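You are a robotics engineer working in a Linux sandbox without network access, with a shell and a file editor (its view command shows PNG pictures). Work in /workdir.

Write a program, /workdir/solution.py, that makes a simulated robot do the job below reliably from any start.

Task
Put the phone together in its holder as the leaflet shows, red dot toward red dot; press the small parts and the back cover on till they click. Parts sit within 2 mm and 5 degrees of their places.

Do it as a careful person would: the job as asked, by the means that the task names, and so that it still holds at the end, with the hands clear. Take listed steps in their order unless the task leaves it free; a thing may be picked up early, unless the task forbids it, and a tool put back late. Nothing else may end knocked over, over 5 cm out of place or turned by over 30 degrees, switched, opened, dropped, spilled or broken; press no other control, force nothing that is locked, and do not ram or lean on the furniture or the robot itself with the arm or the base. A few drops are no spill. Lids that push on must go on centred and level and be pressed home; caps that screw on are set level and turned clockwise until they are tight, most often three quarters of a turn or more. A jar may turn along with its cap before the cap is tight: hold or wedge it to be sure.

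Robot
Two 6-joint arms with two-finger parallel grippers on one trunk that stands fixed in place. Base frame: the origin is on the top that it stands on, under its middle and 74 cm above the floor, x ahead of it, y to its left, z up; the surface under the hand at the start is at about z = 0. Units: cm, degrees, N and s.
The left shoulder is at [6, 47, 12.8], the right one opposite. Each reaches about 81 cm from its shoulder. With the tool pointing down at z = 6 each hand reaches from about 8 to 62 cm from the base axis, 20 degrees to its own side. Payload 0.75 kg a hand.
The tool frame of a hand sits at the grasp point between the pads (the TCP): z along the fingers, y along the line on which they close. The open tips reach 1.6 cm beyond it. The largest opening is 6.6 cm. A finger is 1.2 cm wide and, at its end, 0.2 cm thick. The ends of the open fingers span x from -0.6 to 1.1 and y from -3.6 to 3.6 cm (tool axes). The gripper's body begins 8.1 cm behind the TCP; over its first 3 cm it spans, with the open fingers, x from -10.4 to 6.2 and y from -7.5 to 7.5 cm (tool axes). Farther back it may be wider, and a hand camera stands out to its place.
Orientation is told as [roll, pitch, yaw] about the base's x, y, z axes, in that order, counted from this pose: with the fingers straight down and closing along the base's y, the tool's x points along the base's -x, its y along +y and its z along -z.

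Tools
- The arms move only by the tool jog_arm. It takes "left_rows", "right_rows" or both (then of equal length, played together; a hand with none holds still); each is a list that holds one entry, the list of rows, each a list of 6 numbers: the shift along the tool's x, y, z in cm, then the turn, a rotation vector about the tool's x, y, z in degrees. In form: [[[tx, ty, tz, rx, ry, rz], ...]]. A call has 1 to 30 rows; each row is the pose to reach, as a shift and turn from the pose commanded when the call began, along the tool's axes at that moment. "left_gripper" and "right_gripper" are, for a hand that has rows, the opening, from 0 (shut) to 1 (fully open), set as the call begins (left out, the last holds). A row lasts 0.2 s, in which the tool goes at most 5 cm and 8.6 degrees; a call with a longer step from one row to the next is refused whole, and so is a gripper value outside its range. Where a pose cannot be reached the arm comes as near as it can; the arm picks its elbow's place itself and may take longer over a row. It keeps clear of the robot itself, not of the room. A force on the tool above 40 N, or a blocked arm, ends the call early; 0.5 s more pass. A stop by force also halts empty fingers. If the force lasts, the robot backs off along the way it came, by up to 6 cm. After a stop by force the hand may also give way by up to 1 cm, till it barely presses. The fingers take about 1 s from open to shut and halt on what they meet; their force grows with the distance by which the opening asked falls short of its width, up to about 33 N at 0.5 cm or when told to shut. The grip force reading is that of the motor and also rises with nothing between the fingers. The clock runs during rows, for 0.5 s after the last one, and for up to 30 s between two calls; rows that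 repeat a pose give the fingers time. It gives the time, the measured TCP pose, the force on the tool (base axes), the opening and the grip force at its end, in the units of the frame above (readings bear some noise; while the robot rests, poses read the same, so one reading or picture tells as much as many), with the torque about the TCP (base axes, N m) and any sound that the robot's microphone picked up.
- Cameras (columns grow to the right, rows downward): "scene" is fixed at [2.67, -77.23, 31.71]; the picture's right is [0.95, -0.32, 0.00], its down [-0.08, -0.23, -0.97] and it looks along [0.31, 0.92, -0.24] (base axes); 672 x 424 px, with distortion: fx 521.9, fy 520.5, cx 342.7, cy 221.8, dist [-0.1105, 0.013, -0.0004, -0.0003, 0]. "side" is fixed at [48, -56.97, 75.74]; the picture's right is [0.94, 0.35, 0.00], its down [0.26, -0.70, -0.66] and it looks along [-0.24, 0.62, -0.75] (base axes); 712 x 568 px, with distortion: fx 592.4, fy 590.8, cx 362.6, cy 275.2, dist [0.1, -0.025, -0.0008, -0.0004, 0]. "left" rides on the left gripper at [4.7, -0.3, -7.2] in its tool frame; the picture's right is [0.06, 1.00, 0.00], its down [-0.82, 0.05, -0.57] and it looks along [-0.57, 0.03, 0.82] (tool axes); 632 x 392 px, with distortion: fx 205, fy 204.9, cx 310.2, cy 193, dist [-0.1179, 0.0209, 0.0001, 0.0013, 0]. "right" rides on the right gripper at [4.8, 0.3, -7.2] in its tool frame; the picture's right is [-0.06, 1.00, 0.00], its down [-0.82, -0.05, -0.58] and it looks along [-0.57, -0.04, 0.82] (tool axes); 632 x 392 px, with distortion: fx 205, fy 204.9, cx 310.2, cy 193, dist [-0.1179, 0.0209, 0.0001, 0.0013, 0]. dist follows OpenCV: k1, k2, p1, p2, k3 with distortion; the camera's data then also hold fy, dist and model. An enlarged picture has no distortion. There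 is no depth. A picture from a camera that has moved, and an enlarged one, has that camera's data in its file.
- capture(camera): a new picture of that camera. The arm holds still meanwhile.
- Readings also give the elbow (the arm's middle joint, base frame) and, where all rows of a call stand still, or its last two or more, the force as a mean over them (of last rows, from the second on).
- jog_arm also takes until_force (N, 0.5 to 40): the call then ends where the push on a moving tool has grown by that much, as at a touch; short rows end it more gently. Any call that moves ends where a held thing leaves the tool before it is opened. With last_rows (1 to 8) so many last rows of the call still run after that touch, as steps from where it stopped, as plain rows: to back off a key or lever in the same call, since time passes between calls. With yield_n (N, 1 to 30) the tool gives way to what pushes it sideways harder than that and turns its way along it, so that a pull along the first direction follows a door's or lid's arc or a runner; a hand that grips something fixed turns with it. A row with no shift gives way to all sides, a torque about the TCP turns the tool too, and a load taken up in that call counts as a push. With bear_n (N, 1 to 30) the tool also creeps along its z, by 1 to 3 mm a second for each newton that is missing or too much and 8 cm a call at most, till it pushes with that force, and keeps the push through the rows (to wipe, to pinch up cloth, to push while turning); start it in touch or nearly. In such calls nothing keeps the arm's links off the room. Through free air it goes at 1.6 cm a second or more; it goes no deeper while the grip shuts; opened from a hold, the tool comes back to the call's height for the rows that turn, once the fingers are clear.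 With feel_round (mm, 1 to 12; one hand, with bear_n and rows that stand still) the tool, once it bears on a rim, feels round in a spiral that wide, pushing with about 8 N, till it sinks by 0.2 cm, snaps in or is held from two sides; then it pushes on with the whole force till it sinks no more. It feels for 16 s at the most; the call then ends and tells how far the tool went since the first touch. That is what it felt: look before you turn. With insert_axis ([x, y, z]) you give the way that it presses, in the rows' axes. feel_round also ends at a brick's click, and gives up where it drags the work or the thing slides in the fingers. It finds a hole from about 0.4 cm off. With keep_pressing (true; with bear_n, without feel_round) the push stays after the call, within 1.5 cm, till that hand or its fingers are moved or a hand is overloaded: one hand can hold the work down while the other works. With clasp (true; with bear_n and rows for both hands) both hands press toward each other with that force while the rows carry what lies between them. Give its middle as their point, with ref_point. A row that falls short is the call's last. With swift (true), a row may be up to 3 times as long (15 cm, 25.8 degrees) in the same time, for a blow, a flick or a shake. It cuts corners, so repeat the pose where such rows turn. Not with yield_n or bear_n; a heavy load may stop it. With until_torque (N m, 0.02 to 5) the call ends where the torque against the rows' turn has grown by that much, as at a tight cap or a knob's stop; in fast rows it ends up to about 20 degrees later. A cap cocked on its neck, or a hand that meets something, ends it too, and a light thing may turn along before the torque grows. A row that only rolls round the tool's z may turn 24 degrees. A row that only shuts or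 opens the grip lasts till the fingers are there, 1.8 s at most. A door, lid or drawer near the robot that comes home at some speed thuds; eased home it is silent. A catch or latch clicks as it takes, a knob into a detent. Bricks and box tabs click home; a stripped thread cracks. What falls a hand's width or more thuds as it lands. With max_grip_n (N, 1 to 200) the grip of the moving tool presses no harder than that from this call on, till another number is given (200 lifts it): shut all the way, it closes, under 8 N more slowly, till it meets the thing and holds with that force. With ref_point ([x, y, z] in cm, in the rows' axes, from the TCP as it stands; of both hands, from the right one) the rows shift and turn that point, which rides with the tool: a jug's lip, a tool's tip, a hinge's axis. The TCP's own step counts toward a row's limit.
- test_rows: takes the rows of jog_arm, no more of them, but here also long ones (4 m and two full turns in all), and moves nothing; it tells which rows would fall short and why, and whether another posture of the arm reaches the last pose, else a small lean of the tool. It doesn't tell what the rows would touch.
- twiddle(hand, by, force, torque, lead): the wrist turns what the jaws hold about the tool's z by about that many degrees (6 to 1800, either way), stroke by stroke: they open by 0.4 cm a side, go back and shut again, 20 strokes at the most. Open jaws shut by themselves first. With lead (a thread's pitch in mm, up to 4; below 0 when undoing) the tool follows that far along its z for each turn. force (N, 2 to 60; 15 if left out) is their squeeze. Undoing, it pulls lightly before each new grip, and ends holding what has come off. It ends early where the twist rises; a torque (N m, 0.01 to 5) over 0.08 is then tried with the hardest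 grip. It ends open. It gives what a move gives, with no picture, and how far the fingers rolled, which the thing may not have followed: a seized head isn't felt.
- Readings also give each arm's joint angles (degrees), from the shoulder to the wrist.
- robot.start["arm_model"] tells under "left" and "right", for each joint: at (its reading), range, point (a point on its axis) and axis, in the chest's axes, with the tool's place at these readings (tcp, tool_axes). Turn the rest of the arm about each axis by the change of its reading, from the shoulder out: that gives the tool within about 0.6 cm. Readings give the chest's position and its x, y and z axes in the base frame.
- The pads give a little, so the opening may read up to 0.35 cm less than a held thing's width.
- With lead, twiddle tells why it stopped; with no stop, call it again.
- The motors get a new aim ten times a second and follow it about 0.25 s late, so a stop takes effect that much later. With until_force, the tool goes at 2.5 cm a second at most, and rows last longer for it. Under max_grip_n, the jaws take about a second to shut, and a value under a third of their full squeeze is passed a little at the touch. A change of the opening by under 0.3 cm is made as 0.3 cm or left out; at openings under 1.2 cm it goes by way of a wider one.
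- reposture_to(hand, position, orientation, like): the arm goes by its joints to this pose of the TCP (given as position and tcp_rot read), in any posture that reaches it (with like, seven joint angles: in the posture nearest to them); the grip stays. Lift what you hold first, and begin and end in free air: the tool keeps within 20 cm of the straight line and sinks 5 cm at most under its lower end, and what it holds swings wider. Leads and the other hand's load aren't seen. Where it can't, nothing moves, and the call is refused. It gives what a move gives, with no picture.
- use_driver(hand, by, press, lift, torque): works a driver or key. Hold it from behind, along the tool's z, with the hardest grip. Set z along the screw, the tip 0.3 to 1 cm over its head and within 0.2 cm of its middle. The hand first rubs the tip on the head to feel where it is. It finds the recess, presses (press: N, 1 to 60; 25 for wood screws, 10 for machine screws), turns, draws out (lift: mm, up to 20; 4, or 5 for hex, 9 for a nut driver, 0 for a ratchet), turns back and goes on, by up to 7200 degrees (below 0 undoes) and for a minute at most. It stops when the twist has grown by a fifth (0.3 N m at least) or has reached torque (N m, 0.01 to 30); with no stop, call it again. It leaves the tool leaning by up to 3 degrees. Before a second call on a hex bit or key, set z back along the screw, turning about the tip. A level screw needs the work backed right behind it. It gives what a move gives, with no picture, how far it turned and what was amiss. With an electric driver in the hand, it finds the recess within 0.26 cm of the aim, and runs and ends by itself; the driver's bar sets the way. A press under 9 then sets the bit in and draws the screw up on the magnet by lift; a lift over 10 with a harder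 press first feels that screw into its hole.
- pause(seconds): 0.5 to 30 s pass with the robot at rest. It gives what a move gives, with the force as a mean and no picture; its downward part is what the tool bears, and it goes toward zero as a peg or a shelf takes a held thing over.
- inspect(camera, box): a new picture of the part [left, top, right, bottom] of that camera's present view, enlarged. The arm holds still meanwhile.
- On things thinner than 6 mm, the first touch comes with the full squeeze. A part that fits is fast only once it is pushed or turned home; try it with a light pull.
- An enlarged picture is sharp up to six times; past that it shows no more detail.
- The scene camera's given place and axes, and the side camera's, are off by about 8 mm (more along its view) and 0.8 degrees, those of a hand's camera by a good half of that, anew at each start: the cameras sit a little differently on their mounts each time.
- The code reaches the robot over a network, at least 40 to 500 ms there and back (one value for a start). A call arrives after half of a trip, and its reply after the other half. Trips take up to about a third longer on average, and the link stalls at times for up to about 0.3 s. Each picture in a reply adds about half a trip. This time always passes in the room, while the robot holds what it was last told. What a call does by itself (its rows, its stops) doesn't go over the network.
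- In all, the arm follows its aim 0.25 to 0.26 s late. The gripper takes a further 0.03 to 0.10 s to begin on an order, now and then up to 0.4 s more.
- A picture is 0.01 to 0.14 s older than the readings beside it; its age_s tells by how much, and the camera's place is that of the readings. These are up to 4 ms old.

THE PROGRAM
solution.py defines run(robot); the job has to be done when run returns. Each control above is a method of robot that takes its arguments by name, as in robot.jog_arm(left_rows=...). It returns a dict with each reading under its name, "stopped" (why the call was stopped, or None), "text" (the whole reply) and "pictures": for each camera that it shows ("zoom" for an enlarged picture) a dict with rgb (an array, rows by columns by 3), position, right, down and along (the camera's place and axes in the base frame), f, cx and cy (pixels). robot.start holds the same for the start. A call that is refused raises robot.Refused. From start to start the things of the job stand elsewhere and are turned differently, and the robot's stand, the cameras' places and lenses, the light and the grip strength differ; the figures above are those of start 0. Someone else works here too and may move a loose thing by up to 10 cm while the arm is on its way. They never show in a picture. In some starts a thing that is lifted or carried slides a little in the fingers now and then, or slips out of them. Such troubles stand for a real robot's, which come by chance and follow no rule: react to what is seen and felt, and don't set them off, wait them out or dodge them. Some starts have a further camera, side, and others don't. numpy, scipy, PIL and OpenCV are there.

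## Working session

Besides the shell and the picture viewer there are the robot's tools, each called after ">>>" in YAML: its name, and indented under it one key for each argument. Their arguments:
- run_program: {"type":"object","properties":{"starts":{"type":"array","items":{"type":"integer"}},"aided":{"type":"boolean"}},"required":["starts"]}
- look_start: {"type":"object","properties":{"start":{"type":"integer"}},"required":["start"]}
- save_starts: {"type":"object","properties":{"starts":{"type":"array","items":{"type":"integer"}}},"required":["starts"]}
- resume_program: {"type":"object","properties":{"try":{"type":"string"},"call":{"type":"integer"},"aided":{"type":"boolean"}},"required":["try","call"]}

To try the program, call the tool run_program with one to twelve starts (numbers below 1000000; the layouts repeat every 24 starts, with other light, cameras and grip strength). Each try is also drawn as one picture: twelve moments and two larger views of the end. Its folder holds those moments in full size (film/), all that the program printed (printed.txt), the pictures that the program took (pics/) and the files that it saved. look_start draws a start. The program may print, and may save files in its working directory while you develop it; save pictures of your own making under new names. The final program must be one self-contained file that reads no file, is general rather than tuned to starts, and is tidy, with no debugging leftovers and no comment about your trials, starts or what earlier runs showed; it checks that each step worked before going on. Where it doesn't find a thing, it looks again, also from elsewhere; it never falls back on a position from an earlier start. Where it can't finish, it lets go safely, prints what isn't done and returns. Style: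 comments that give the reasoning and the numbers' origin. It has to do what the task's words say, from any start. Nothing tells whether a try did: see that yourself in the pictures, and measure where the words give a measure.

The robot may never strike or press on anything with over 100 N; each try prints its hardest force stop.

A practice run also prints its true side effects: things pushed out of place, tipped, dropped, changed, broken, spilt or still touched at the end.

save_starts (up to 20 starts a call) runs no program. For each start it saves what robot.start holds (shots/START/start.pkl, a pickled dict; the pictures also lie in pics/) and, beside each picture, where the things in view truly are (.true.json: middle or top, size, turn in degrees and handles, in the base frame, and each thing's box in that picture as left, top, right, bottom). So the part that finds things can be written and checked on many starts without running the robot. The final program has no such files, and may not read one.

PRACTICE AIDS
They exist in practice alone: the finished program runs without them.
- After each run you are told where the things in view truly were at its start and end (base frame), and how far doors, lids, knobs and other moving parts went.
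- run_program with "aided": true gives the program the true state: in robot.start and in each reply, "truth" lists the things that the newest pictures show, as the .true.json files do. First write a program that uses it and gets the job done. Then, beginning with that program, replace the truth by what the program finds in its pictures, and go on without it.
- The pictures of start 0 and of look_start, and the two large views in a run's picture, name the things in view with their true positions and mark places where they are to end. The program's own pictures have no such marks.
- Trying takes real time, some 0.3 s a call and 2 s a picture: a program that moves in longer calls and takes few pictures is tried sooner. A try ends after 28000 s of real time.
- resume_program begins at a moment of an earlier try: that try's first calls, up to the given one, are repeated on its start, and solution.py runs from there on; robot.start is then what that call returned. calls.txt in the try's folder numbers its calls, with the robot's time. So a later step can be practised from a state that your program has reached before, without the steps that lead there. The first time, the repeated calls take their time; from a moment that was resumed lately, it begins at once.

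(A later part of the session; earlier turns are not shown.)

```bash
cd /workdir; ls; ls dev dev/src; wc -l dev/src/*.py dev/hooks.py; cat dev/src/a_geom.py dev/src/b_edges.py
```

```text
dev
pics
runs
shots
solution.py
start0
dev:
a10.py
a11.py
a12.py
a13.py
a14.py
a15.py
a16.py
a17.py
a18.py
a19.py
a2.py
a20.py
a3.py
a3b.py
a4.py
a5.py
a6.py
a7.py
a8.py
a9.py
an.py
an2.py
an3.py
an4.py
cal_f.py
cal_m.py
cal_tab.py
e1.py
e10.py
e11.py
e12.py
e13.py
e14.py
e15.py
e16.py
e17.py
e18.py
e19.py
e2.py
e20.py
e3.py
e4.py
e5.py
e6.py
e7.py
e8.py
e9.py
hooks.py
k.py
kin.py
layouts.pkl
leaf.png
lg.sh
lib.py
lib0.py
m.png
m0.py
m0.txt
m1.png
m1.py
mk.sh
mk2.sh
mk3.py
mont.py
mont_left0.png
mont_left1.png
mont_right0.png
mont_right1.png
mont_scene0.png
mont_scene1.png
mont_side0.png
mont_side1.png
mounts.pkl
ov.py
params.json
plot.py
poses.pkl
r1.py
r2.py
rect.py
src
src_v3
src_v5
sum.py
t1.py
t2.py
t3.py
t4.py
t5.py
t6.py
v1.py
v2.py
v3.py
z.py

dev/src:
a_geom.py
b_edges.py
c_arm.py
d_models.py
e_find.py
f_job.py
   55 dev/src/a_geom.py
  243 dev/src/b_edges.py
  350 dev/src/c_arm.py
  121 dev/src/d_models.py
   27 dev/src/e_find.py
  242 dev/src/f_job.py
   84 dev/hooks.py
 1122 total
import copy
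from dataclasses import dataclass

import cv2
import numpy as np
from scipy.spatial.transform import Rotation

inv = np.linalg.inv


# ---------------------------------------------------------------- poses (4 x 4, cm, degrees)

def pose(x=0.0, y=0.0, z=0.0, yaw=0.0):
    """A level pose."""
    return twist([x, y, z, 0, 0, yaw])


def twist(v):
    """The pose of a shift (cm) and a rotation vector (degrees)."""
    T = np.eye(4)
    T[:3, :3] = cv2.Rodrigues(np.radians(np.asarray(v[3:], float)))[0]
    T[:3, 3] = v[:3]
    return T


def untwist(T):
    return np.r_[T[:3, 3], Rotation.from_matrix(T[:3, :3]).as_rotvec(degrees=True)]


def frame_of(position, axes):
    """A pose from a place and three axes, which the readings give rounded."""
    T = np.eye(4)
    T[:3, :3] = Rotation.from_matrix(np.array(axes, float).T).as_matrix()
    T[:3, 3] = position
    return T


def apply(T, points):
    return np.asarray(points, float) @ T[:3, :3].T + T[:3, 3]


def yaw_of(T):
    return np.degrees(np.arctan2(T[1, 0], T[0, 0]))


def tilt_of(T):
    return np.degrees(np.arccos(min(1.0, abs(T[2, 2]))))


def wrap(angle, period=360):
    return (angle + period / 2) % period - period / 2


# A hand with its fingers straight down and closing along y.
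DOWN = np.diag([-1.0, 1.0, -1.0, 1.0])


# ---------------------------------------------------------------- edge models

# How the inside of an outline differs from its outside, as a direction in RGB. Only the sign along
# this direction is used, so the light's brightness and colour do not matter. ANY takes every step.
BLUE = np.array([-1.0, 0.0, 1.0]) / np.sqrt(2)
LIGHT = np.ones(3) / np.sqrt(3)
RED = np.array([2.0, -1.0, -1.0]) / np.sqrt(6)
GREEN = np.array([-1.0, 2.0, -1.0]) / np.sqrt(6)
WARM, DARK, ANY = -BLUE, -LIGHT, np.zeros(3)
GRAIN = 6.0  # grey levels: smaller steps are the camera's noise


def spread_over(length, step):
    count = int(np.ceil(length / step - 0.05))
    return (np.arange(count) + 0.5) / max(count, 1)


class Outline:
    """A rectangle with round corners (a circle where they meet), as points on its edge.

    z is one height, or two for an upright side: the height of the edge that shows on the sides
    that face the camera, and on the others. That is (foot, top) for a block, (top, foot) for a pit.
    """

    def __init__(self, x, y, length, width, radius, z, contrast, step=0.1, corners=True):
        a, b = length / 2 - radius, width / 2 - radius
        spots, normals = [], []
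        for k, (cx, cy, run) in enumerate([(a, b, b), (-a, b, a), (-a, -b, b), (a, -b, a)]):
            n = np.array([np.cos(k * np.pi / 2), np.sin(k * np.pi / 2)])
            for s in spread_over(2 * run, step):
                spots.append([cx, cy] + radius * n + 2 * run * s * np.array([n[1], -n[0]]))
                normals.append(n)
            for s in spread_over(radius * np.pi / 2 if corners else 0, step):
                n = np.array([np.cos((k + s) * np.pi / 2), np.sin((k + s) * np.pi / 2)])
                spots.append([cx, cy] + radius * n)
                normals.append(n)
        spots, count = np.array(spots) + [x, y], len(spots)
        self.near, self.far = (np.c_[spots, np.full(count, height)] for height in np.resize(z, 2))
        self.along = np.cross([0, 0, 1.0], np.c_[normals, np.zeros(count)])
        self.contrast = np.tile(contrast, (count, 1))


class Edge:
    """A straight edge that, seen from above, has the thing on its left."""

    def __init__(self, start, end, contrast, step=0.1):
        run = np.subtract(end, start)
        self.near = self.far = start + np.outer(spread_over(np.linalg.norm(run), step), run)
        self.along = np.tile(run / np.linalg.norm(run), (len(self.far), 1))
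        self.contrast = np.tile(contrast, (len(self.far), 1))


class Shape:
    """A rigid thing: its outlines, and boxes (x, y, length, width, foot, top) that hide others."""

    def __init__(self, outlines, boxes=()):
        self.near, self.far, self.along, self.contrast = (
            np.vstack([getattr(outline, name) for outline in outlines])
            for name in ("near", "far", "along", "contrast"))
        self.outward = np.cross(self.along, [0, 0, 1.0])
        self.half, self.top = np.abs(self.far[:, :2]).max(0), self.far[:, 2].max()
        boxes = np.reshape(boxes, (-1, 6))
        self.low = np.c_[boxes[:, :2] - boxes[:, 2:4] / 2, boxes[:, 4]]
        self.high = np.c_[boxes[:, :2] + boxes[:, 2:4] / 2, boxes[:, 5]]

    def hides(self, eye, points, margin):
        """Which points lie behind a box, seen from eye; all in this shape's own frame."""
        ray = eye - points + 1e-9
        grow = np.outer(margin, [1, 1, 0]) - 0.015  # a box does not hide its own edges
        hidden = np.zeros(len(points), bool)
        for low, high in zip(self.low, self.high):
            t0, t1 = ((low - grow - points) / ray).T, ((high + grow - points) / ray).T
            enter, leave = np.maximum.reduce(np.minimum(t0, t1)), np.minimum.reduce(np.maximum(t0, t1))
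            hidden |= (enter < leave) & (leave > 0) & (enter < 1)
        return hidden


class Thing:
    """A thing and where it is, counted from its base: another thing, an arm or the table (None).

    home is where it is expected, play how far it may be from there (3 in cm, 3 in degrees), local
    the newest measurement, and share how much of its outline that measurement found.
    """

    def __init__(self, name, shape, base=None, home=None, play=None):
        self.name, self.shape, self.share = name, shape, 0.0
        self.put(base, home, play)

    def put(self, base, home, play=None):
        self.base, self.home, self.local, self.play = base, home, home, play

    @property
    def pose(self):
        return self.local if self.base is None else self.base.pose @ self.local

    @property
    def stack(self):
        """The thing and all that carries it, down to a board, the holder or an arm."""
        if isinstance(self.base, Thing):
            return [self, *self.base.stack]
        return [self] if self.base is None else [self, self.base]

    @property
    def site(self):
        return self.stack[-1]

    def corners(self, margin):
        return rectangle(self.pose, *self.shape.half + margin)


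def rectangle(T, half_length, half_width):
    return apply(T, [[i * half_length, j * half_width, 0] for i in (1, -1) for j in (1, -1)])


# ---------------------------------------------------------------- pictures

class View:
    """An enlarged picture, which has no distortion, and the pose that its camera is taken to have."""

    def __init__(self, picture, camera):
        self.rgb = np.asarray(picture["rgb"])[..., :3].astype(np.float32)
        self.f, self.centre = picture["f"], np.array([picture["cx"], picture["cy"]])
        self.pose = camera
        self.size = np.array(self.rgb.shape[1::-1])
        self.masked = np.zeros(self.rgb.shape[:2], np.uint8)

    def without(self, things):
        """This view with the outlines of these things masked."""
        view, cover = copy.copy(self), np.zeros_like(self.masked)
        for thing in things:
            shape = thing.shape
            pixels = self.project(apply(thing.pose, np.vstack([shape.near, shape.far, shape.far * [1, 1, 0]])))
            cv2.fillConvexPoly(cover, cv2.convexHull(np.clip(pixels, -9999, 9999).astype(np.int32)), 1)
        view.masked = self.masked | cv2.dilate(cover, np.ones((7, 7), np.uint8))
        return view

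    def local(self, points):
        return (points - self.pose[:3, 3]) @ self.pose[:3, :3]

    def project(self, points):
        local = self.local(points)
        return self.centre + self.f * local[..., :2] / np.maximum(local[..., 2:], 0.1)

    def colours(self, pixels):
        pixels = pixels.astype(np.float32)
        return cv2.remap(self.rgb, pixels[..., 0], pixels[..., 1], cv2.INTER_LINEAR,
                         borderMode=cv2.BORDER_REPLICATE)

    def free(self, pixels):
        """Which pixels lie in the picture and not on the fingers."""
        inside = ((pixels > 3) & (pixels < self.size - 4)).all(-1)
        u, v = np.moveaxis(np.where(inside[..., None], pixels, 0).round().astype(int), -1, 0)
        return inside & (self.masked[v, u] == 0)

    def edges(self, things, others=()):
        """The visible edge points of things: place, direction, contrast and the thing's index."""
        found, eye = [], self.pose[:3, 3]
        for index, thing in enumerate(things):
            shape, T = thing.shape, thing.pose
            facing = ((apply(inv(T), eye) - shape.far) * shape.outward).sum(1) > 0
            points = apply(T, np.where(facing[:, None], shape.near, shape.far))
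            found.append((points, shape.along @ T[:3, :3].T, shape.contrast, np.full(len(points), index)))
        points, along, contrast, owner = (np.concatenate(column) for column in zip(*found))
        keep = self.free(self.project(points))
        for index, thing in enumerate([*things, *others]):
            back, margin = inv(thing.pose), 0.03 * (owner[keep] != index)
            keep[keep] = ~thing.shape.hides(apply(back, eye), apply(back, points[keep]), margin)
        return points[keep], along[keep], contrast[keep], owner[keep]

    def across(self, points, along):
        """The pixels of edge points and their outward normals in the picture."""
        pixels = self.project(points)
        step = self.project(points + 0.01 * along) - pixels
        step /= np.linalg.norm(step, axis=1, keepdims=True) + 1e-12
        return pixels, np.c_[-step[:, 1], step[:, 0]]

    def steps(self, pixels, normals, contrast, reach):
        """Where within reach (pixels) along each normal the colour steps most, and how strongly."""
        if not len(pixels):
            return np.zeros(0), np.zeros(0)
        offsets = np.arange(-reach.max() - 2.5, reach.max() + 2.6, 0.5)
        line = pixels[:, None] + offsets[:, None] * normals[:, None]
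        side = np.c_[normals[:, 1], -normals[:, 0]][:, None]
        profile = sum(self.colours(line + s * side) for s in (-1.2, 0, 1.2)) / 3
        fall = (profile[:, :-4] + profile[:, 1:-3] - profile[:, 3:-1] - profile[:, 4:]) / 2
        strength = np.where(contrast.any(1)[:, None], np.einsum("nkc,nc->nk", fall, contrast),
                            np.linalg.norm(fall, axis=2))
        offsets, middle, reach = offsets[3:-3], strength[:, 1:-1], reach[:, None]
        peak = (middle >= strength[:, :-2]) & (middle > strength[:, 2:]) & (np.abs(offsets) < reach + 1)
        worth = np.where(peak & self.free(line[:, 3:-3]), np.sqrt(np.maximum(middle, 0)), 0)
        best = (worth * np.exp(-0.5 * (offsets / reach) ** 2)).argmax(1)
        row = np.arange(len(best))
        left, mid, right = (strength[row, best + i] for i in range(3))
        fine = 0.25 * (left - right) / np.minimum(left - 2 * mid + right, -1e-6)
        return offsets[best] + np.clip(fine, -0.5, 0.5), worth[row, best] ** 2

    def match(self, things, others, reach):
        """For each visible edge point: its place and owner, how far the picture's edge lies off it
        (cm, within reach), that edge's strength, how a shift of the point counts, and a pixel's size."""
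        points, along, contrast, owner = self.edges(things, others)
        pixels, normals = self.across(points, along)
        local = self.local(points)
        pixel = np.maximum(local[:, 2], 2) / self.f
        offset, strength = self.steps(pixels, normals, contrast, np.clip(reach / pixel, 2, 40))
        pull = np.c_[normals, -(normals * local[:, :2]).sum(1) / local[:, 2]] @ self.pose[:3, :3].T
        return points, owner, offset * pixel, strength, pull, pixel


def fit(views, things, loose, reaches, others=()):
    """Moves the loose things so that the outlines of things fall on the edges in the views.

    loose gives for each thing that may move its play and the frame, in its own, that this play
    counts in. others only hide. reaches holds the search widths in cm, coarse to fine. Returns
    the share of the visible edge points that were found in the end.
    """
    prior = np.diag(1 / np.square(np.concatenate([play for play, _ in loose.values()])))
    carries = np.array([[base in thing.stack for thing in things] for base in loose])
    for reach in reaches:
        matches = [view.match(things, others, reach) for view in views]
        points, owner, offset, strength, pull, pixel = (np.concatenate(column) for column in zip(*matches))
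        slopes, so_far = [], []
        for carried, (thing, (_, pivot)) in zip(carries, loose.items()):
            T = thing.pose @ pivot
            turn = np.radians(np.cross(points - T[:3, 3], pull))
            slopes.append(np.c_[pull @ T[:3, :3], turn @ T[:3, :3]] * carried[owner, None])
            so_far.append(untwist(inv(thing.home @ pivot) @ thing.local @ pivot))
        J, so_far = np.hstack(slopes), np.concatenate(so_far)
        # An edge is good to a third of a pixel and the outlines to 0.1 mm. Some 16 neighbouring
        # points share such an error, so together they count for one.
        scatter = np.hypot(pixel / 3, 0.01)
        trust = np.clip((strength - GRAIN) / (3 * GRAIN), 0, 1) / (16 * scatter ** 2 + (reach / 4) ** 2)
        change = np.zeros(len(prior))
        for width in reach * np.geomspace(1.5, 0.35, 5):
            weight = trust * np.maximum(0, 1 - ((offset - J @ change) / np.maximum(width, 3 * scatter)) ** 2) ** 2
            change = np.linalg.solve(J.T @ (weight[:, None] * J) + prior, J.T @ (weight * offset) - prior @ so_far)
        for move, (thing, (_, pivot)) in zip(change.reshape(-1, 6), loose.items()):
            thing.local = thing.local @ pivot @ twist(move) @ inv(pivot)
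    found = (np.abs(offset - J @ change) < 2.5 * scatter) & (strength > GRAIN)
    for index, thing in enumerate(things):
        thing.share = found[owner == index].sum() / max(12, (owner == index).sum())
    return found.sum() / max(12, len(found))
```

```bash
cd /workdir; cat dev/src/c_arm.py
```

```text
# ---------------------------------------------------------------- the arms

# The hand frame sits midway between the fingertips' ends, z up and y along the closing line. The
# tips reach 1.6 cm beyond the TCP and span the tool's x from -0.6 to 1.1 cm.
TIPS = DOWN @ pose(x=-0.25, z=-1.6)
FULL_OPENING = 6.6
# From shoulder to wrist the straight arm measures 60.6 cm. Fine work keeps the elbow bent by 35
# degrees, plain moves by 25.
EASY_STRETCH, FULL_STRETCH = 57.8, 59.2
STIFFNESS = np.array([4.4, 4.4, 4.4, 1.5, 1.5, 1.5])  # N m a degree, measured by pressing on the table


def finger(side, opening, length):
    """The silhouette of a fingertip as the hand camera sees it, in the hand frame.

    It runs down the outer edge on the camera's side, round the 1.0 x 0.16 cm end and up the far
    inner edge. The slopes were measured in pictures at several openings.
    """
    corners = np.array([[-0.5 - 0.201 * length, 0.157 + 0.456 * length, length],
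                        [-0.5, 0.157, 0], [-0.5, 0, 0], [0.5, 0, 0],
                        [0.5 + 0.346 * length, 0.096 * length, length]])
    return (corners + [0, opening / 2 - 0.009, 0]) * [1, side, 1]


def fingers(opening):
    edges = []
    for side in (1, -1):
        corners = finger(side, opening, 2.0)[::side]
        edges += [Edge(a, b, DARK, 0.08) for a, b in zip(corners, corners[1:])]
    return Shape(edges)


class Chain:
    """An arm's six joints, from the model that the robot gives."""

    JOINTS = [0, 1, 3, 4, 5, 6]  # the third of the seven is fixed

    def __init__(self, model, chest):
        self.at = np.array(model["at"])[self.JOINTS]
        self.points = apply(chest, model["point"])[self.JOINTS]
        axes = np.array(model["axis"])[self.JOINTS] @ chest[:3, :3].T
        self.axes = axes / np.linalg.norm(axes, axis=1, keepdims=True)
        self.hand = chest @ frame_of(model["tcp"], model["tool_axes"]) @ TIPS
        self.shoulder, self.wrist = self.points[1], apply(inv(self.hand), self.points[4])

    def forward(self, joints):
        """The hand's pose, and how it shifts (cm) and turns (degrees) per degree of each joint."""
        T, axes, points = np.eye(4), [], []
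        for axis, point, angle in zip(self.axes, self.points, joints - self.at):
            axes.append(T[:3, :3] @ axis)
            points.append(apply(T, point))
            T = T @ pose(*point) @ twist([0, 0, 0, *axis * angle]) @ pose(*-point)
        T = T @ self.hand
        return T, np.c_[np.radians(np.cross(axes, T[:3, 3] - points)), axes].T

    def solve(self, goal, joints):
        for _ in range(30):
            T, slopes = self.forward(joints)
            miss = np.r_[goal[:3, 3] - T[:3, 3], untwist(goal @ inv(T))[3:]]
            step = np.linalg.lstsq(slopes, miss, rcond=1e-4)[0]
            joints = joints + step * min(1, 20 / (np.abs(step).max() + 1e-9))
            if np.abs(miss).max() < 1e-4:
                break
        return joints


class Link:
    """The robot's controls; it keeps the newest readings and all that the microphone heard."""

    def __init__(self, robot):
        self.robot, self.reading, self.clicks, self.calm = robot, robot.start, 0, True

    def call(self, control, **arguments):
        reply = getattr(self.robot, control)(**arguments)
        if "left_position" in reply:
            self.reading, self.calm = reply, control == "pause"
        self.clicks += any(sound in str(reply.get("heard")) for sound in ("snap", "click"))
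        return reply

    def rest(self):
        """Waits for the wrist to stop swinging; a picture brings no readings of its own."""
        if not self.calm:
            self.call("pause", seconds=0.5)


class Arm:
    """An arm with its hand camera. Goals are true poses of the hand frame in the world.

    The readings come from the motors and are off by millimetres and degrees. Each look at known
    things measures that error (shift and turn), which then holds near that pose.
    """

    def __init__(self, link, side):
        start = link.robot.start
        self.link, self.side, self.sign = link, side, 1 if side == "left" else -1
        model = start["arm_model"][side]
        self.chain = Chain(model, pose(*np.subtract(self.reading("position"), model["tcp"])))
        self.lens = start["pictures"][side]
        camera = frame_of(self.lens["position"], [self.lens[k] for k in ("right", "down", "along")])
        self.mount = inv(self.read) @ camera
        self.shift, self.turn, self.errors = np.zeros(3), np.eye(4), {}
        self.command, self.toggle, self.landed, self.bias = self.read, 0, False, np.zeros((2, 3))

    # ---- readings

    def reading(self, name):
        return self.link.reading[f"{self.side}_{name}"]

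    @property
    def read(self):
        T = pose(*self.reading("position"))
        T[:3, :3] = Rotation.from_euler("xyz", self.reading("tcp_rot"), degrees=True).as_matrix()
        return T @ DOWN @ TIPS

    @property
    def pose(self):
        return self.to_true(self.read)

    @property
    def joints(self):
        """The joint angles, refined by the pose, which is given with more digits."""
        joints, read = np.array(self.reading("joint angles"))[Chain.JOINTS], self.read
        T, slopes = self.chain.forward(joints)
        miss = np.r_[read[:3, 3] - T[:3, 3], untwist(read @ inv(T))[3:]]
        # The readings scatter by 0.03 degrees for a joint, 0.01 cm and 0.05 degrees for the pose.
        noise = np.diag(np.square([0.01] * 3 + [0.05] * 3)) / 0.03 ** 2
        return joints + slopes.T @ np.linalg.solve(slopes @ slopes.T + noise, miss)

    def to_true(self, read):
        return pose(*read[:3, 3] + self.shift) @ self.turn @ pose(*-read[:3, 3]) @ read

    def to_read(self, true):
        return pose(*true[:3, 3] - self.shift) @ inv(self.turn) @ pose(*-true[:3, 3]) @ true

    def correct(self, views, site):
        """Takes in that a site appears away from its home in these views: it is the hand that is off."""
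        back, site.local = site.home @ inv(site.local), site.home
        read, true = self.read, back @ self.pose
        self.shift = true[:3, 3] - read[:3, 3]
        self.turn = frame_of([0, 0, 0], read[:3, :3] @ true[:3, :3].T)
        self.errors.setdefault(site.name, []).append((true, self.shift, self.turn))
        for view in views:
            view.pose = back @ view.pose

    def recall(self, site, goal):
        """Takes up the error that was measured nearest to goal; a degree of lean counts as 2 mm."""
        def distance(sample):
            return np.linalg.norm(sample[0][:3, 3] - goal[:3, 3]) + 11 * np.linalg.norm(sample[0][:3, 2] - goal[:3, 2])

        if site.name in self.errors:
            _, self.shift, self.turn = min(self.errors[site.name][::-1], key=distance)

    # ---- pictures

    def picture(self, points=None):
        """A picture enlarged to hold these points of the world, or the whole one."""
        self.link.rest()
        height, width = self.lens["rgb"].shape[:2]
        box = [0, 0, width, height]
        if points is not None:
            local = apply(inv(self.pose @ self.mount), points)
            flat = local[:, :2] / np.maximum(local[:, 2:], 0.5 * np.hypot(*local[:, :2].T)[:, None])
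            k1, k2 = self.lens["dist"][:2]
            r2 = (flat ** 2).sum(1, keepdims=True)
            pixels = flat * (1 + k1 * r2 + k2 * r2 ** 2) * self.lens["f"]
            pixels += [self.lens["cx"], self.lens["cy"]]
            # Below the fingertips, at two thirds of the height, the camera sees only the room.
            pixels = np.clip(pixels, 0, [width, 0.66 * height])
            low, high = pixels.min(0), pixels.max(0)
            half = np.clip(max((high - low) / [width, height]), 1 / 6, 1) * np.array([width, height]) / 2
            middle = np.clip((low + high) / 2, half, [width, height] - half)
            box = [int(round(v)) for v in (*middle - half, *middle + half)]
        reply = self.link.call("inspect", camera=self.side, box=box)
        view = View(reply["pictures"]["zoom"], self.pose @ self.mount)
        for side in (1, -1):
            # From 1.2 cm above its tip, a finger and the gripper fill the picture out to its side.
            corners = np.vstack([finger(side, self.reading("opening"), 1.2)[:-1],
                                 finger(side, self.reading("opening"), 8.0)[-1]])
            corners = np.vstack([corners, corners[[-1, 0]] + [0, 40 * side, 0]])
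            outline = view.project(apply(self.pose, corners)).round().astype(np.int32)
            cv2.fillPoly(view.masked, [outline], 1)
        view.masked = cv2.dilate(view.masked, np.ones((7, 7), np.uint8))
        return view

    def calibrate(self):
        """Finds the camera's true place on the hand from the fingertips in its pictures."""
        self.grip(FULL_OPENING)
        tips = np.vstack([finger(side, FULL_OPENING, 1.0) for side in (1, -1)])
        seen = Thing("fingers", fingers(self.reading("opening")), None, np.eye(4))
        for close, reaches in ((False, (1.5, 1, 0.6, 0.3, 0.15)), (True, (0.2, 0.1, 0.05, 0.03, 0.03))):
            view = self.picture(apply(self.pose @ seen.local, tips) if close else None)
            view.masked[:], view.pose = 0, self.mount
            # The mount is off by up to 1 cm along the camera's view, 0.5 cm across and 0.5 degrees.
            share = fit([view], [seen], {seen: ([1, 1, 2, 0.5, 0.5, 0.5], self.mount)}, reaches)
        self.mount = inv(seen.local) @ self.mount
        return share > 0.8

    # ---- moves

    def play(self, commands, opening=None, **options):
        """Sends poses of the hand, as the readings count them, as rows."""
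        back = inv(self.command @ inv(TIPS))
        options[f"{self.side}_rows"] = [[untwist(back @ T @ inv(TIPS)).tolist() for T in commands]]
        if opening is not None:
            options[f"{self.side}_gripper"] = float(np.clip(opening / FULL_OPENING, 0, 1))
        self.command = commands[-1]
        return self.link.call("jog_arm", **options)["stopped"]

    def grip(self, opening, **options):
        return self.play([self.command] * 3, opening, **options)

    def aim(self, command):
        """Sends a pose outright. Unlike rows, which count from the last command, it cannot drift."""
        tcp = command @ inv(TIPS) @ DOWN
        self.command = command
        return self.link.call("reposture_to", hand=self.side, position=tcp[:3, 3].tolist(),
                              orientation=Rotation.from_matrix(tcp[:3, :3]).as_euler("xyz", True).tolist(),
                              like=self.reading("joint angles"))["stopped"]

    def wound(self, T):
        """The wrist's turn for a pose: its yaw, counted from the direction of the arm."""
        outward = T[:2, 3] - self.chain.shoulder[:2]
        return wrap(yaw_of(T) - np.degrees(np.arctan2(outward[1], outward[0])))

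    def stretch(self, goal):
        return np.linalg.norm(apply(self.to_read(goal), self.chain.wrist) - self.chain.shoulder)

    def lean_for(self, goal, axis, stretch):
        """The least turn about an axis of the hand frame that brings goal within reach."""
        for angle in np.arange(0, 45, 0.5):
            for lean in (twist([0, 0, 0, *np.multiply(axis, sign * angle)]) for sign in (1, -1)):
                if self.stretch(goal @ lean) < stretch:
                    return lean
        raise Trouble(f"the {self.side} arm cannot reach {goal[:3, 3].round()}")

    def glide(self, command, step, opening=None):
        """Takes the command along a straight line, step cm and 7 degrees a row at most."""
        start = self.command
        # The wrist cannot turn through 180 degrees, so the hand takes the way that avoids it.
        winding = self.wound(command) - self.wound(start)
        turn = winding + wrap(yaw_of(command) - yaw_of(start) - winding)
        run = command[:3, 3] - start[:3, 3]
        lean = untwist(inv(pose(yaw=turn) @ start) @ command)[3:]
        count = int(np.ceil(max(np.linalg.norm(run) / step, (abs(turn) + np.linalg.norm(lean)) / 7, 1)))
        rows = [pose(*start[:3, 3] + s * run, s * turn) @ pose(*-start[:3, 3]) @ start
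                @ twist([0, 0, 0, *s * lean]) for s in np.arange(1, count + 1) / count]
        # A row's turn is a rotation vector from the call's start, so a call turns under 180 degrees.
        for first in range(0, count, 24):
            stopped = self.play(rows[first:first + 24] + rows[-1:] * 2 * (first + 24 >= count), opening)
            if stopped:
                raise Trouble(f"the {self.side} arm was stopped: {stopped}")

    def lead(self, joints, change):
        """The command under which the joints, from where they are, go on by change (degrees).

        The command has to carry the arm's weight and then to overcome most of the friction; inside
        the friction a joint still creeps by about 4 % of its lead each second. The values were
        measured in free air. The shoulder's grow with the reach, which is its lift per degree.
        """
        lift = self.chain.forward(joints + change)[1][2, 1]
        sag = np.array([0, 1.3 * lift, -0.47, 0, -0.05, 0])
        rub = np.array([0.26, 0.2 - 0.4 * lift, 0.25, 0.05, 0.05, 0.15])
        return joints + change + sag + rub * np.tanh(change / 0.06)

    def travel(self, goal, step=3.0, opening=None):
        """A plain move, good to a few millimetres; the hand leans where it must to get there."""
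        sideways = np.cross([0, 0, 1], goal[:3, 3] - self.chain.shoulder) @ goal[:3, :3]
        goal = goal @ self.lean_for(goal, sideways / np.linalg.norm(sideways), FULL_STRETCH)
        joints = self.joints
        guess = joints + np.eye(6)[5] * (self.wound(self.to_read(goal)) - self.wound(self.read))
        change = self.chain.solve(self.to_read(goal), guess) - joints
        self.glide(self.chain.forward(self.lead(joints, change))[0], step, opening)

    def miss(self, goal):
        """The shift and turn that the fingertips lack to goal, in the base's axes."""
        target, read = self.to_read(goal), self.read
        return np.r_[target[:3, 3] - read[:3, 3], untwist(target @ inv(read))[3:]]

    def step(self, goal, gently):
        """A short move toward goal; gently, the big joints only creep and so stop at a touch.

        Every new command lands the loose wrist anew, with a scatter of about 0.6 mm at the tips,
        but one within 1.3 mm of the last is ignored. The shoulder has friction to spare, so its
        command takes turns being 1.1 mm high and low, which it does not follow.
        """
        joints = self.joints
        change = self.chain.solve(self.to_read(goal), joints) - joints
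        slopes = self.chain.forward(joints)[1][[0, 1, 5, 2]]
        if gently:
            # The wrist makes up for the miss in x, y and yaw, and the shoulder for the height.
            miss = self.miss(goal)[[0, 1, 5, 2]]
            shoulder = np.linalg.solve(slopes[:, [1, 3, 4, 5]], miss)[0]
            change[:3] = np.clip([change[0], shoulder, change[2] / 10], -0.03, [0.03, 0.07, 0.03])
            change[1] = max(change[1], 0.6 * shoulder)
            change[3:] = np.linalg.solve(slopes[:3, 3:], miss[:3])
            if self.landed:
                self.bias[self.toggle] += 0.35 * change[3:]
        else:
            self.bias = np.zeros((2, 3))
        self.toggle, self.landed = 1 - self.toggle, gently
        aim = self.lead(joints, change)
        aim[1] += 0.22 * (self.toggle - 0.5) / slopes[3, 1]
        aim[3:] += self.bias[self.toggle]
        return self.aim(self.chain.forward(aim)[0])

    def settle(self, goal, across, up, turn=1.0, lane=None):
        """Brings the fingertips to goal within across (level) and up (cm) and turn (yaw, degrees).

        It steps till the wrist happens to land well. With a lane (cm) it goes gently: within that
        of the line to goal it keeps the command and lets the shoulder creep on. Returns whether it
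        got there; it gives up where something under the hand stops it.
        """
        left, best, idle, self.landed = np.inf, np.inf, 0, False
        for _ in range(120):
            miss = self.miss(goal)
            level, fall = np.hypot(*miss[:2]), abs(miss[2])
            if abs(miss[5]) < turn and level < across and fall < up:
                return True
            idle = (idle + 1) * (miss[2] < -up and fall > best - 0.02)
            best = min(best, fall) if idle else fall
            if idle > 12:
                break
            if lane and abs(miss[5]) < turn and level < lane and up < fall < left - 0.012:
                self.link.call("pause", seconds=float(np.clip(40 * fall, 1.5, 3)))
                left, self.landed = fall, False
            else:
                self.step(goal, bool(lane))
                left = np.inf
        return False

    def push(self, forces):
        """Bears straight down with each force in turn (N) till something clicks, then lets off.

        A command that simply lay lower would push sideways half as hard, since the wrist is softer
        than the shoulder. So each joint gets the lead that its own share of the load calls for.
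        """
        joints, clicks = self.joints, self.link.clicks
        share = -np.degrees(self.chain.forward(joints)[1][2]) / 100 / STIFFNESS
        for force in forces:
            stopped = self.play([self.chain.forward(self.lead(joints, force * share))[0]] * 2)
            if stopped or self.link.clicks > clicks:
                break
        self.play([self.chain.forward(self.lead(joints, s * force * share))[0] for s in (0.6, 0.3, 0)])
        return self.link.clicks > clicks


class Trouble(Exception):
    """A step did not work out."""
```

```bash
cd /workdir; cat dev/src/d_models.py dev/src/e_find.py
```

```text
# ---------------------------------------------------------------- the things

# All measures (cm) come from fitting these outlines to hand camera pictures from all sides. A
# part's x points to the red dot once it is in the phone, and its z = 0 is the face it rests on.
SIGNS = (1, -1)
PAD, PEDESTAL = 2.0, 1.4  # heights over the table: the holder's pad, the parts on their boards
FLOOR, WALL = 0.2, 0.78  # heights in the frame
PCB, FENCE = 0.065, 0.12  # a circuit board's thickness, and its sockets' height over it


def circle(x, y, diameter, z, contrast, step=0.1):
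    return Outline(x, y, diameter, diameter, diameter / 2, z, contrast, step)


def block(length, width, height, *marks):
    """A small box with marks on its top. Its sides mirror what is round it, so they are left out."""
    return Shape([Outline(0, 0, length, width, 0, height, ANY, min(0.2, width / 12)), *marks],
                 [(0, 0, length, width, 0, height)])


def socket(x, y, length, width, contrast):
    return [Outline(x, y, length + 0.16, width + 0.16, 0.12, (PCB, PCB + FENCE), contrast, 0.12, False),
            Outline(x, y, length, width, 0.05, (PCB + 0.11, PCB), -contrast, 0.12, False)]


def board(length, width):
    return Shape([Outline(0, 0, length, width, 0.85, (0.19, 0.4), BLUE, 0.4)])


STOPS = ([(i * 4.79, j * 3.53, 1.8, 0.615) for i in SIGNS for j in SIGNS]
         + [(i * 7.325, 0, 0.615, 3.6) for i in SIGNS])
HOLDER = Shape([Outline(0, 0, 15.32, 7.73, 0.1, (0.87, PAD), BLUE, 0.25, False),
                Outline(0, 0, 19.11, 10.33, 0.6, (0, 0.79), BLUE, 0.4, False),
                circle(8.626, 0, 1.28, 0.87, RED, 0.15),
                *[circle(i * 8.677, j * 4.285, 0.32, 1.0, DARK, 0.1) for i in SIGNS for j in SIGNS],
                *[Outline(x, y, a, b, 0, 2.337, ANY, 0.15, False) for x, y, a, b in STOPS],
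                *[Outline(x, y, a - 0.4, b - 0.4, 0, 2.543, LIGHT, 0.15, False) for x, y, a, b in STOPS]],
               [(0, 0, 15.3, 7.7, 0.87, PAD), *[(x, y, a - 0.1, b - 0.1, PAD, 2.337) for x, y, a, b in STOPS]])

SHAPES = {
    "frame": Shape([Outline(0, 0, 14.03, 6.41, 0.95, (0.1, WALL), ANY, 0.2),
                    Outline(0, 0, 13.58, 5.955, 0.735, (WALL, FLOOR), LIGHT, 0.2),
                    Outline(-1.105, 0, 5.0, 4.2, 0, 0.213, DARK, 0.2),
                    circle(4.606, 0, 1.29, 0.213, RED, 0.15),
                    *[Outline(x, 0, 0.2, 5.6, 0, (FLOOR, 0.54), DARK, 0.2, False) for x in (-4.512, 2.3)]],
                   [(0, 0, 13.4, 5.8, 0, FLOOR), *[(0, i * 3.09, 12.4, 0.22, 0, WALL) for i in SIGNS],
                    *[(i * 6.9, 0, 0.22, 4.8, 0, WALL) for i in SIGNS],
                    *[(x, 0, 0.16, 5.9, 0, 0.5) for x in (-4.512, 2.3)]]),
    "main board": Shape([Outline(0, 0, 4.29, 5.855, 0.7, (0.02, PCB), ANY, 0.15, False),
                         Outline(-0.945, -1.655, 1.3, 1.3, 0, 0.234, DARK),
                         Outline(0.354, -1.356, 0.9, 0.9, 0, 0.234, DARK),
                         Outline(-0.349, -1.597, 3.01, 2.0, 0, (PCB, 0.125), RED, 0.15),
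                         Outline(-1.63, 0.296, 0.607, 1.01, 0, 0.135, WARM),
                         *socket(-0.987, 1.85, 1.673, 1.673, RED), *socket(0.914, 1.85, 1.372, 1.372, RED)],
                        [(0, 0, 4.29, 5.855, 0, PCB)]),
    "charging board": Shape([Outline(0, 0, 2.07, 5.866, 0.65, (0.02, PCB), ANY, 0.12, False),
                             Outline(0.545, 0.295, 0.607, 1.01, 0, 0.13, WARM),
                             Outline(-0.66, 0, 0.696, 0.886, 0.1, 0.27, WARM, 0.1, False),
                             *socket(0.07, 1.603, 1.665, 1.07, WARM), *socket(0.07, -1.435, 1.665, 1.572, DARK)],
                            [(0, 0, 2.07, 5.866, 0, PCB)]),
    "large camera": block(1.61, 1.61, 0.313, circle(0, 0, 1.206, (0.313, 0.412), DARK)),
    "small camera": block(1.31, 1.31, 0.313, circle(0, 0, 0.981, (0.313, 0.412), DARK)),
    "shield": block(3.2, 2.2, 0.093, *[circle(0.46 * (i - 2.5), 0.6 * j, 0.13, 0.093, DARK, 0.12)
                                       for i in range(6) for j in (-1, 0, 1)]),
    "vibration motor": block(1.61, 1.01, 0.3, Outline(0, 0, 1.01, 0.606, 0.164, 0.3, -RED)),
    "loudspeaker": block(1.61, 1.51, 0.33, Outline(0, 0, 1.156, 1.057, 0.22, 0.33, LIGHT)),
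    "battery": block(6.53, 5.874, 0.361, Outline(2.96, 0, 0.61, 5.874, 0, 0.361, WARM, 0.2),
                     Outline(1.654, 2.3, 1.5, 1.2, 0.42, 0.361, GREEN)),
    "connector strip": Shape([Outline(0, 0, 7.51, 1.01, 0, 0.025, WARM, 0.15),
                              *[Outline(i * 4.06, 0, 0.614, 1.01, 0, 0.038, ANY) for i in SIGNS]],
                             [(0, 0, 8.73, 1.01, -0.02, 0.025)]),
    "back cover": Shape([Outline(0, 0, 14.0, 6.385, 0.935, 0.075, ANY, 0.2),
                         circle(3.606, 1.85, 1.607, 0.22, LIGHT), circle(3.606, 1.85, 1.13, 0.22, DARK),
                         circle(5.507, 1.85, 1.306, 0.22, LIGHT), circle(5.507, 1.85, 0.917, 0.22, DARK)],
                        [(0, 0, 14.0, 4.8, 0, 0.075), (0, 0, 12.4, 6.385, 0, 0.075),
                         (0, 0, 13.5, 5.9, 0, 0.075)]),
}

BOARDS = {"left": (21, 20), "right": (27, 20)}


@dataclass
class Step:
    """What there is to know about one part."""

    name: str
    board: str  # the board it lies on, and so the arm that fetches it
    slot: tuple  # its place on that board
    seat: str  # what it goes into
    place: tuple  # its place in that
    width: float  # across the fingers
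    grip: tuple  # where the fingertips take it: x, y, z, yaw in its own frame
    ledge: float  # how high over its place the fingertips must stay when they let go
    drop: float  # how high over its place it is let go at the least
    presses: tuple = ()  # where it is pressed till it clicks: x, y, z in its own frame


# The leaflet's order.
SOCKET = 0.155
STEPS = [
    Step("frame", "left", (0.045, -5.2), "holder", (0, 0, PAD), 6.41, (0, 0, 0.48, 0), 0.55, 0.03),
    Step("main board", "left", (-6.585, 4.8), "frame", (4.593, 0, 0.26), 5.855, (-0.3, 0, -0.08, 0), 0.57, 0),
    Step("charging board", "right", (-10.82, 4.6), "frame", (-5.7, 0, 0.26), 5.866, (0.3, 0, -0.08, 0), 0.57, 0),
    Step("large camera", "left", (1.03, 4.79), "main board", (-0.987, 1.85, SOCKET), 1.61, (0, 0, 0.1, 90),
         0, 0.16, ((0, 0, 0.41),)),
    Step("small camera", "left", (6.63, 4.79), "main board", (0.914, 1.85, SOCKET), 1.31, (0, 0, 0.1, 0),
         0, 0.16, ((0, 0, 0.41),)),
    Step("shield", "right", (5.2, 7.0), "main board", (-0.349, -1.597, 0.28), 3.2, (0, 0, -0.15, 90),
         0, 0.18, ((0, 0, 0.09),)),
    Step("vibration motor", "right", (-5.4, 7.0), "charging board", (0.07, 1.603, SOCKET), 1.01, (0, 0, 0.08, 0),
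         0, 0.16, ((0, 0, 0.3),)),
    Step("loudspeaker", "right", (-5.4, 2.2), "charging board", (0.07, -1.435, SOCKET), 1.51, (0, 0, 0.1, 0),
         0, 0.16, ((0, 0, 0.33),)),
    Step("battery", "right", (8.607, -5.615), "frame", (-1.106, 0, 0.26), 5.874, (0, 0, 0.17, 0), 0.57, 0),
    Step("connector strip", "right", (5.2, 2.2), "frame", (-1.093, 0.295, 0.66), 1.01, (0, 0, -0.1, 0),
         0.03, 0.16, ((4.06, 0, 0.04), (-4.06, 0, 0.04))),
    Step("back cover", "right", (-5.2, -5.62), "frame", (0, 0, WALL + 0.06), 6.39, (0, 0, -0.09, 0),
         0.02, 0.16, ((0, 0, 0.075),)),
]


def likeliest_place(view, length, width, z, side):
    """Where a blue rectangle of this size lies at height z, as (score, level pose), or roughly so.

    The picture is laid flat on a grid; the score is the share of a band inside the rectangle's
    edge that is blue and of a band outside it that is not. side keeps to one half of the table.
    """
    cell = 0.5
    xs, ys = np.arange(-5, 65, cell), np.arange(-60, 60, cell)
    grid = np.stack([*np.meshgrid(xs, ys, indexing="ij"), np.full((len(xs), len(ys)), z)], -1)
    pixels = view.project(grid)
    colour = view.colours(pixels)
    blue = (colour[..., 2] - colour[..., 0]) > 0.15 * colour.sum(-1) + 2
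    flat = (np.where(blue, 1, -1) * view.free(pixels)).astype(np.float32)
    u, v = np.meshgrid(*[np.arange(-40, 41) * cell] * 2, indexing="ij")
    best = (-1, None)
    for yaw in range(-180, 0, 4):
        c, s = np.cos(np.radians(yaw)), np.sin(np.radians(yaw))
        out = np.maximum(np.abs(c * u + s * v) - length / 2, np.abs(c * v - s * u) - width / 2)
        bands = np.float32((out > -2) & (out < 0)) - np.float32((out > 0) & (out < 1.5))
        score = cv2.filter2D(flat, -1, bands, borderType=cv2.BORDER_CONSTANT) / np.abs(bands).sum()
        score[:, side * ys < 0] = -1
        i, j = np.unravel_index(score.argmax(), score.shape)
        if score[i, j] > best[0]:
            best = score[i, j], pose(xs[i], ys[j], 0, yaw)
    return best
```

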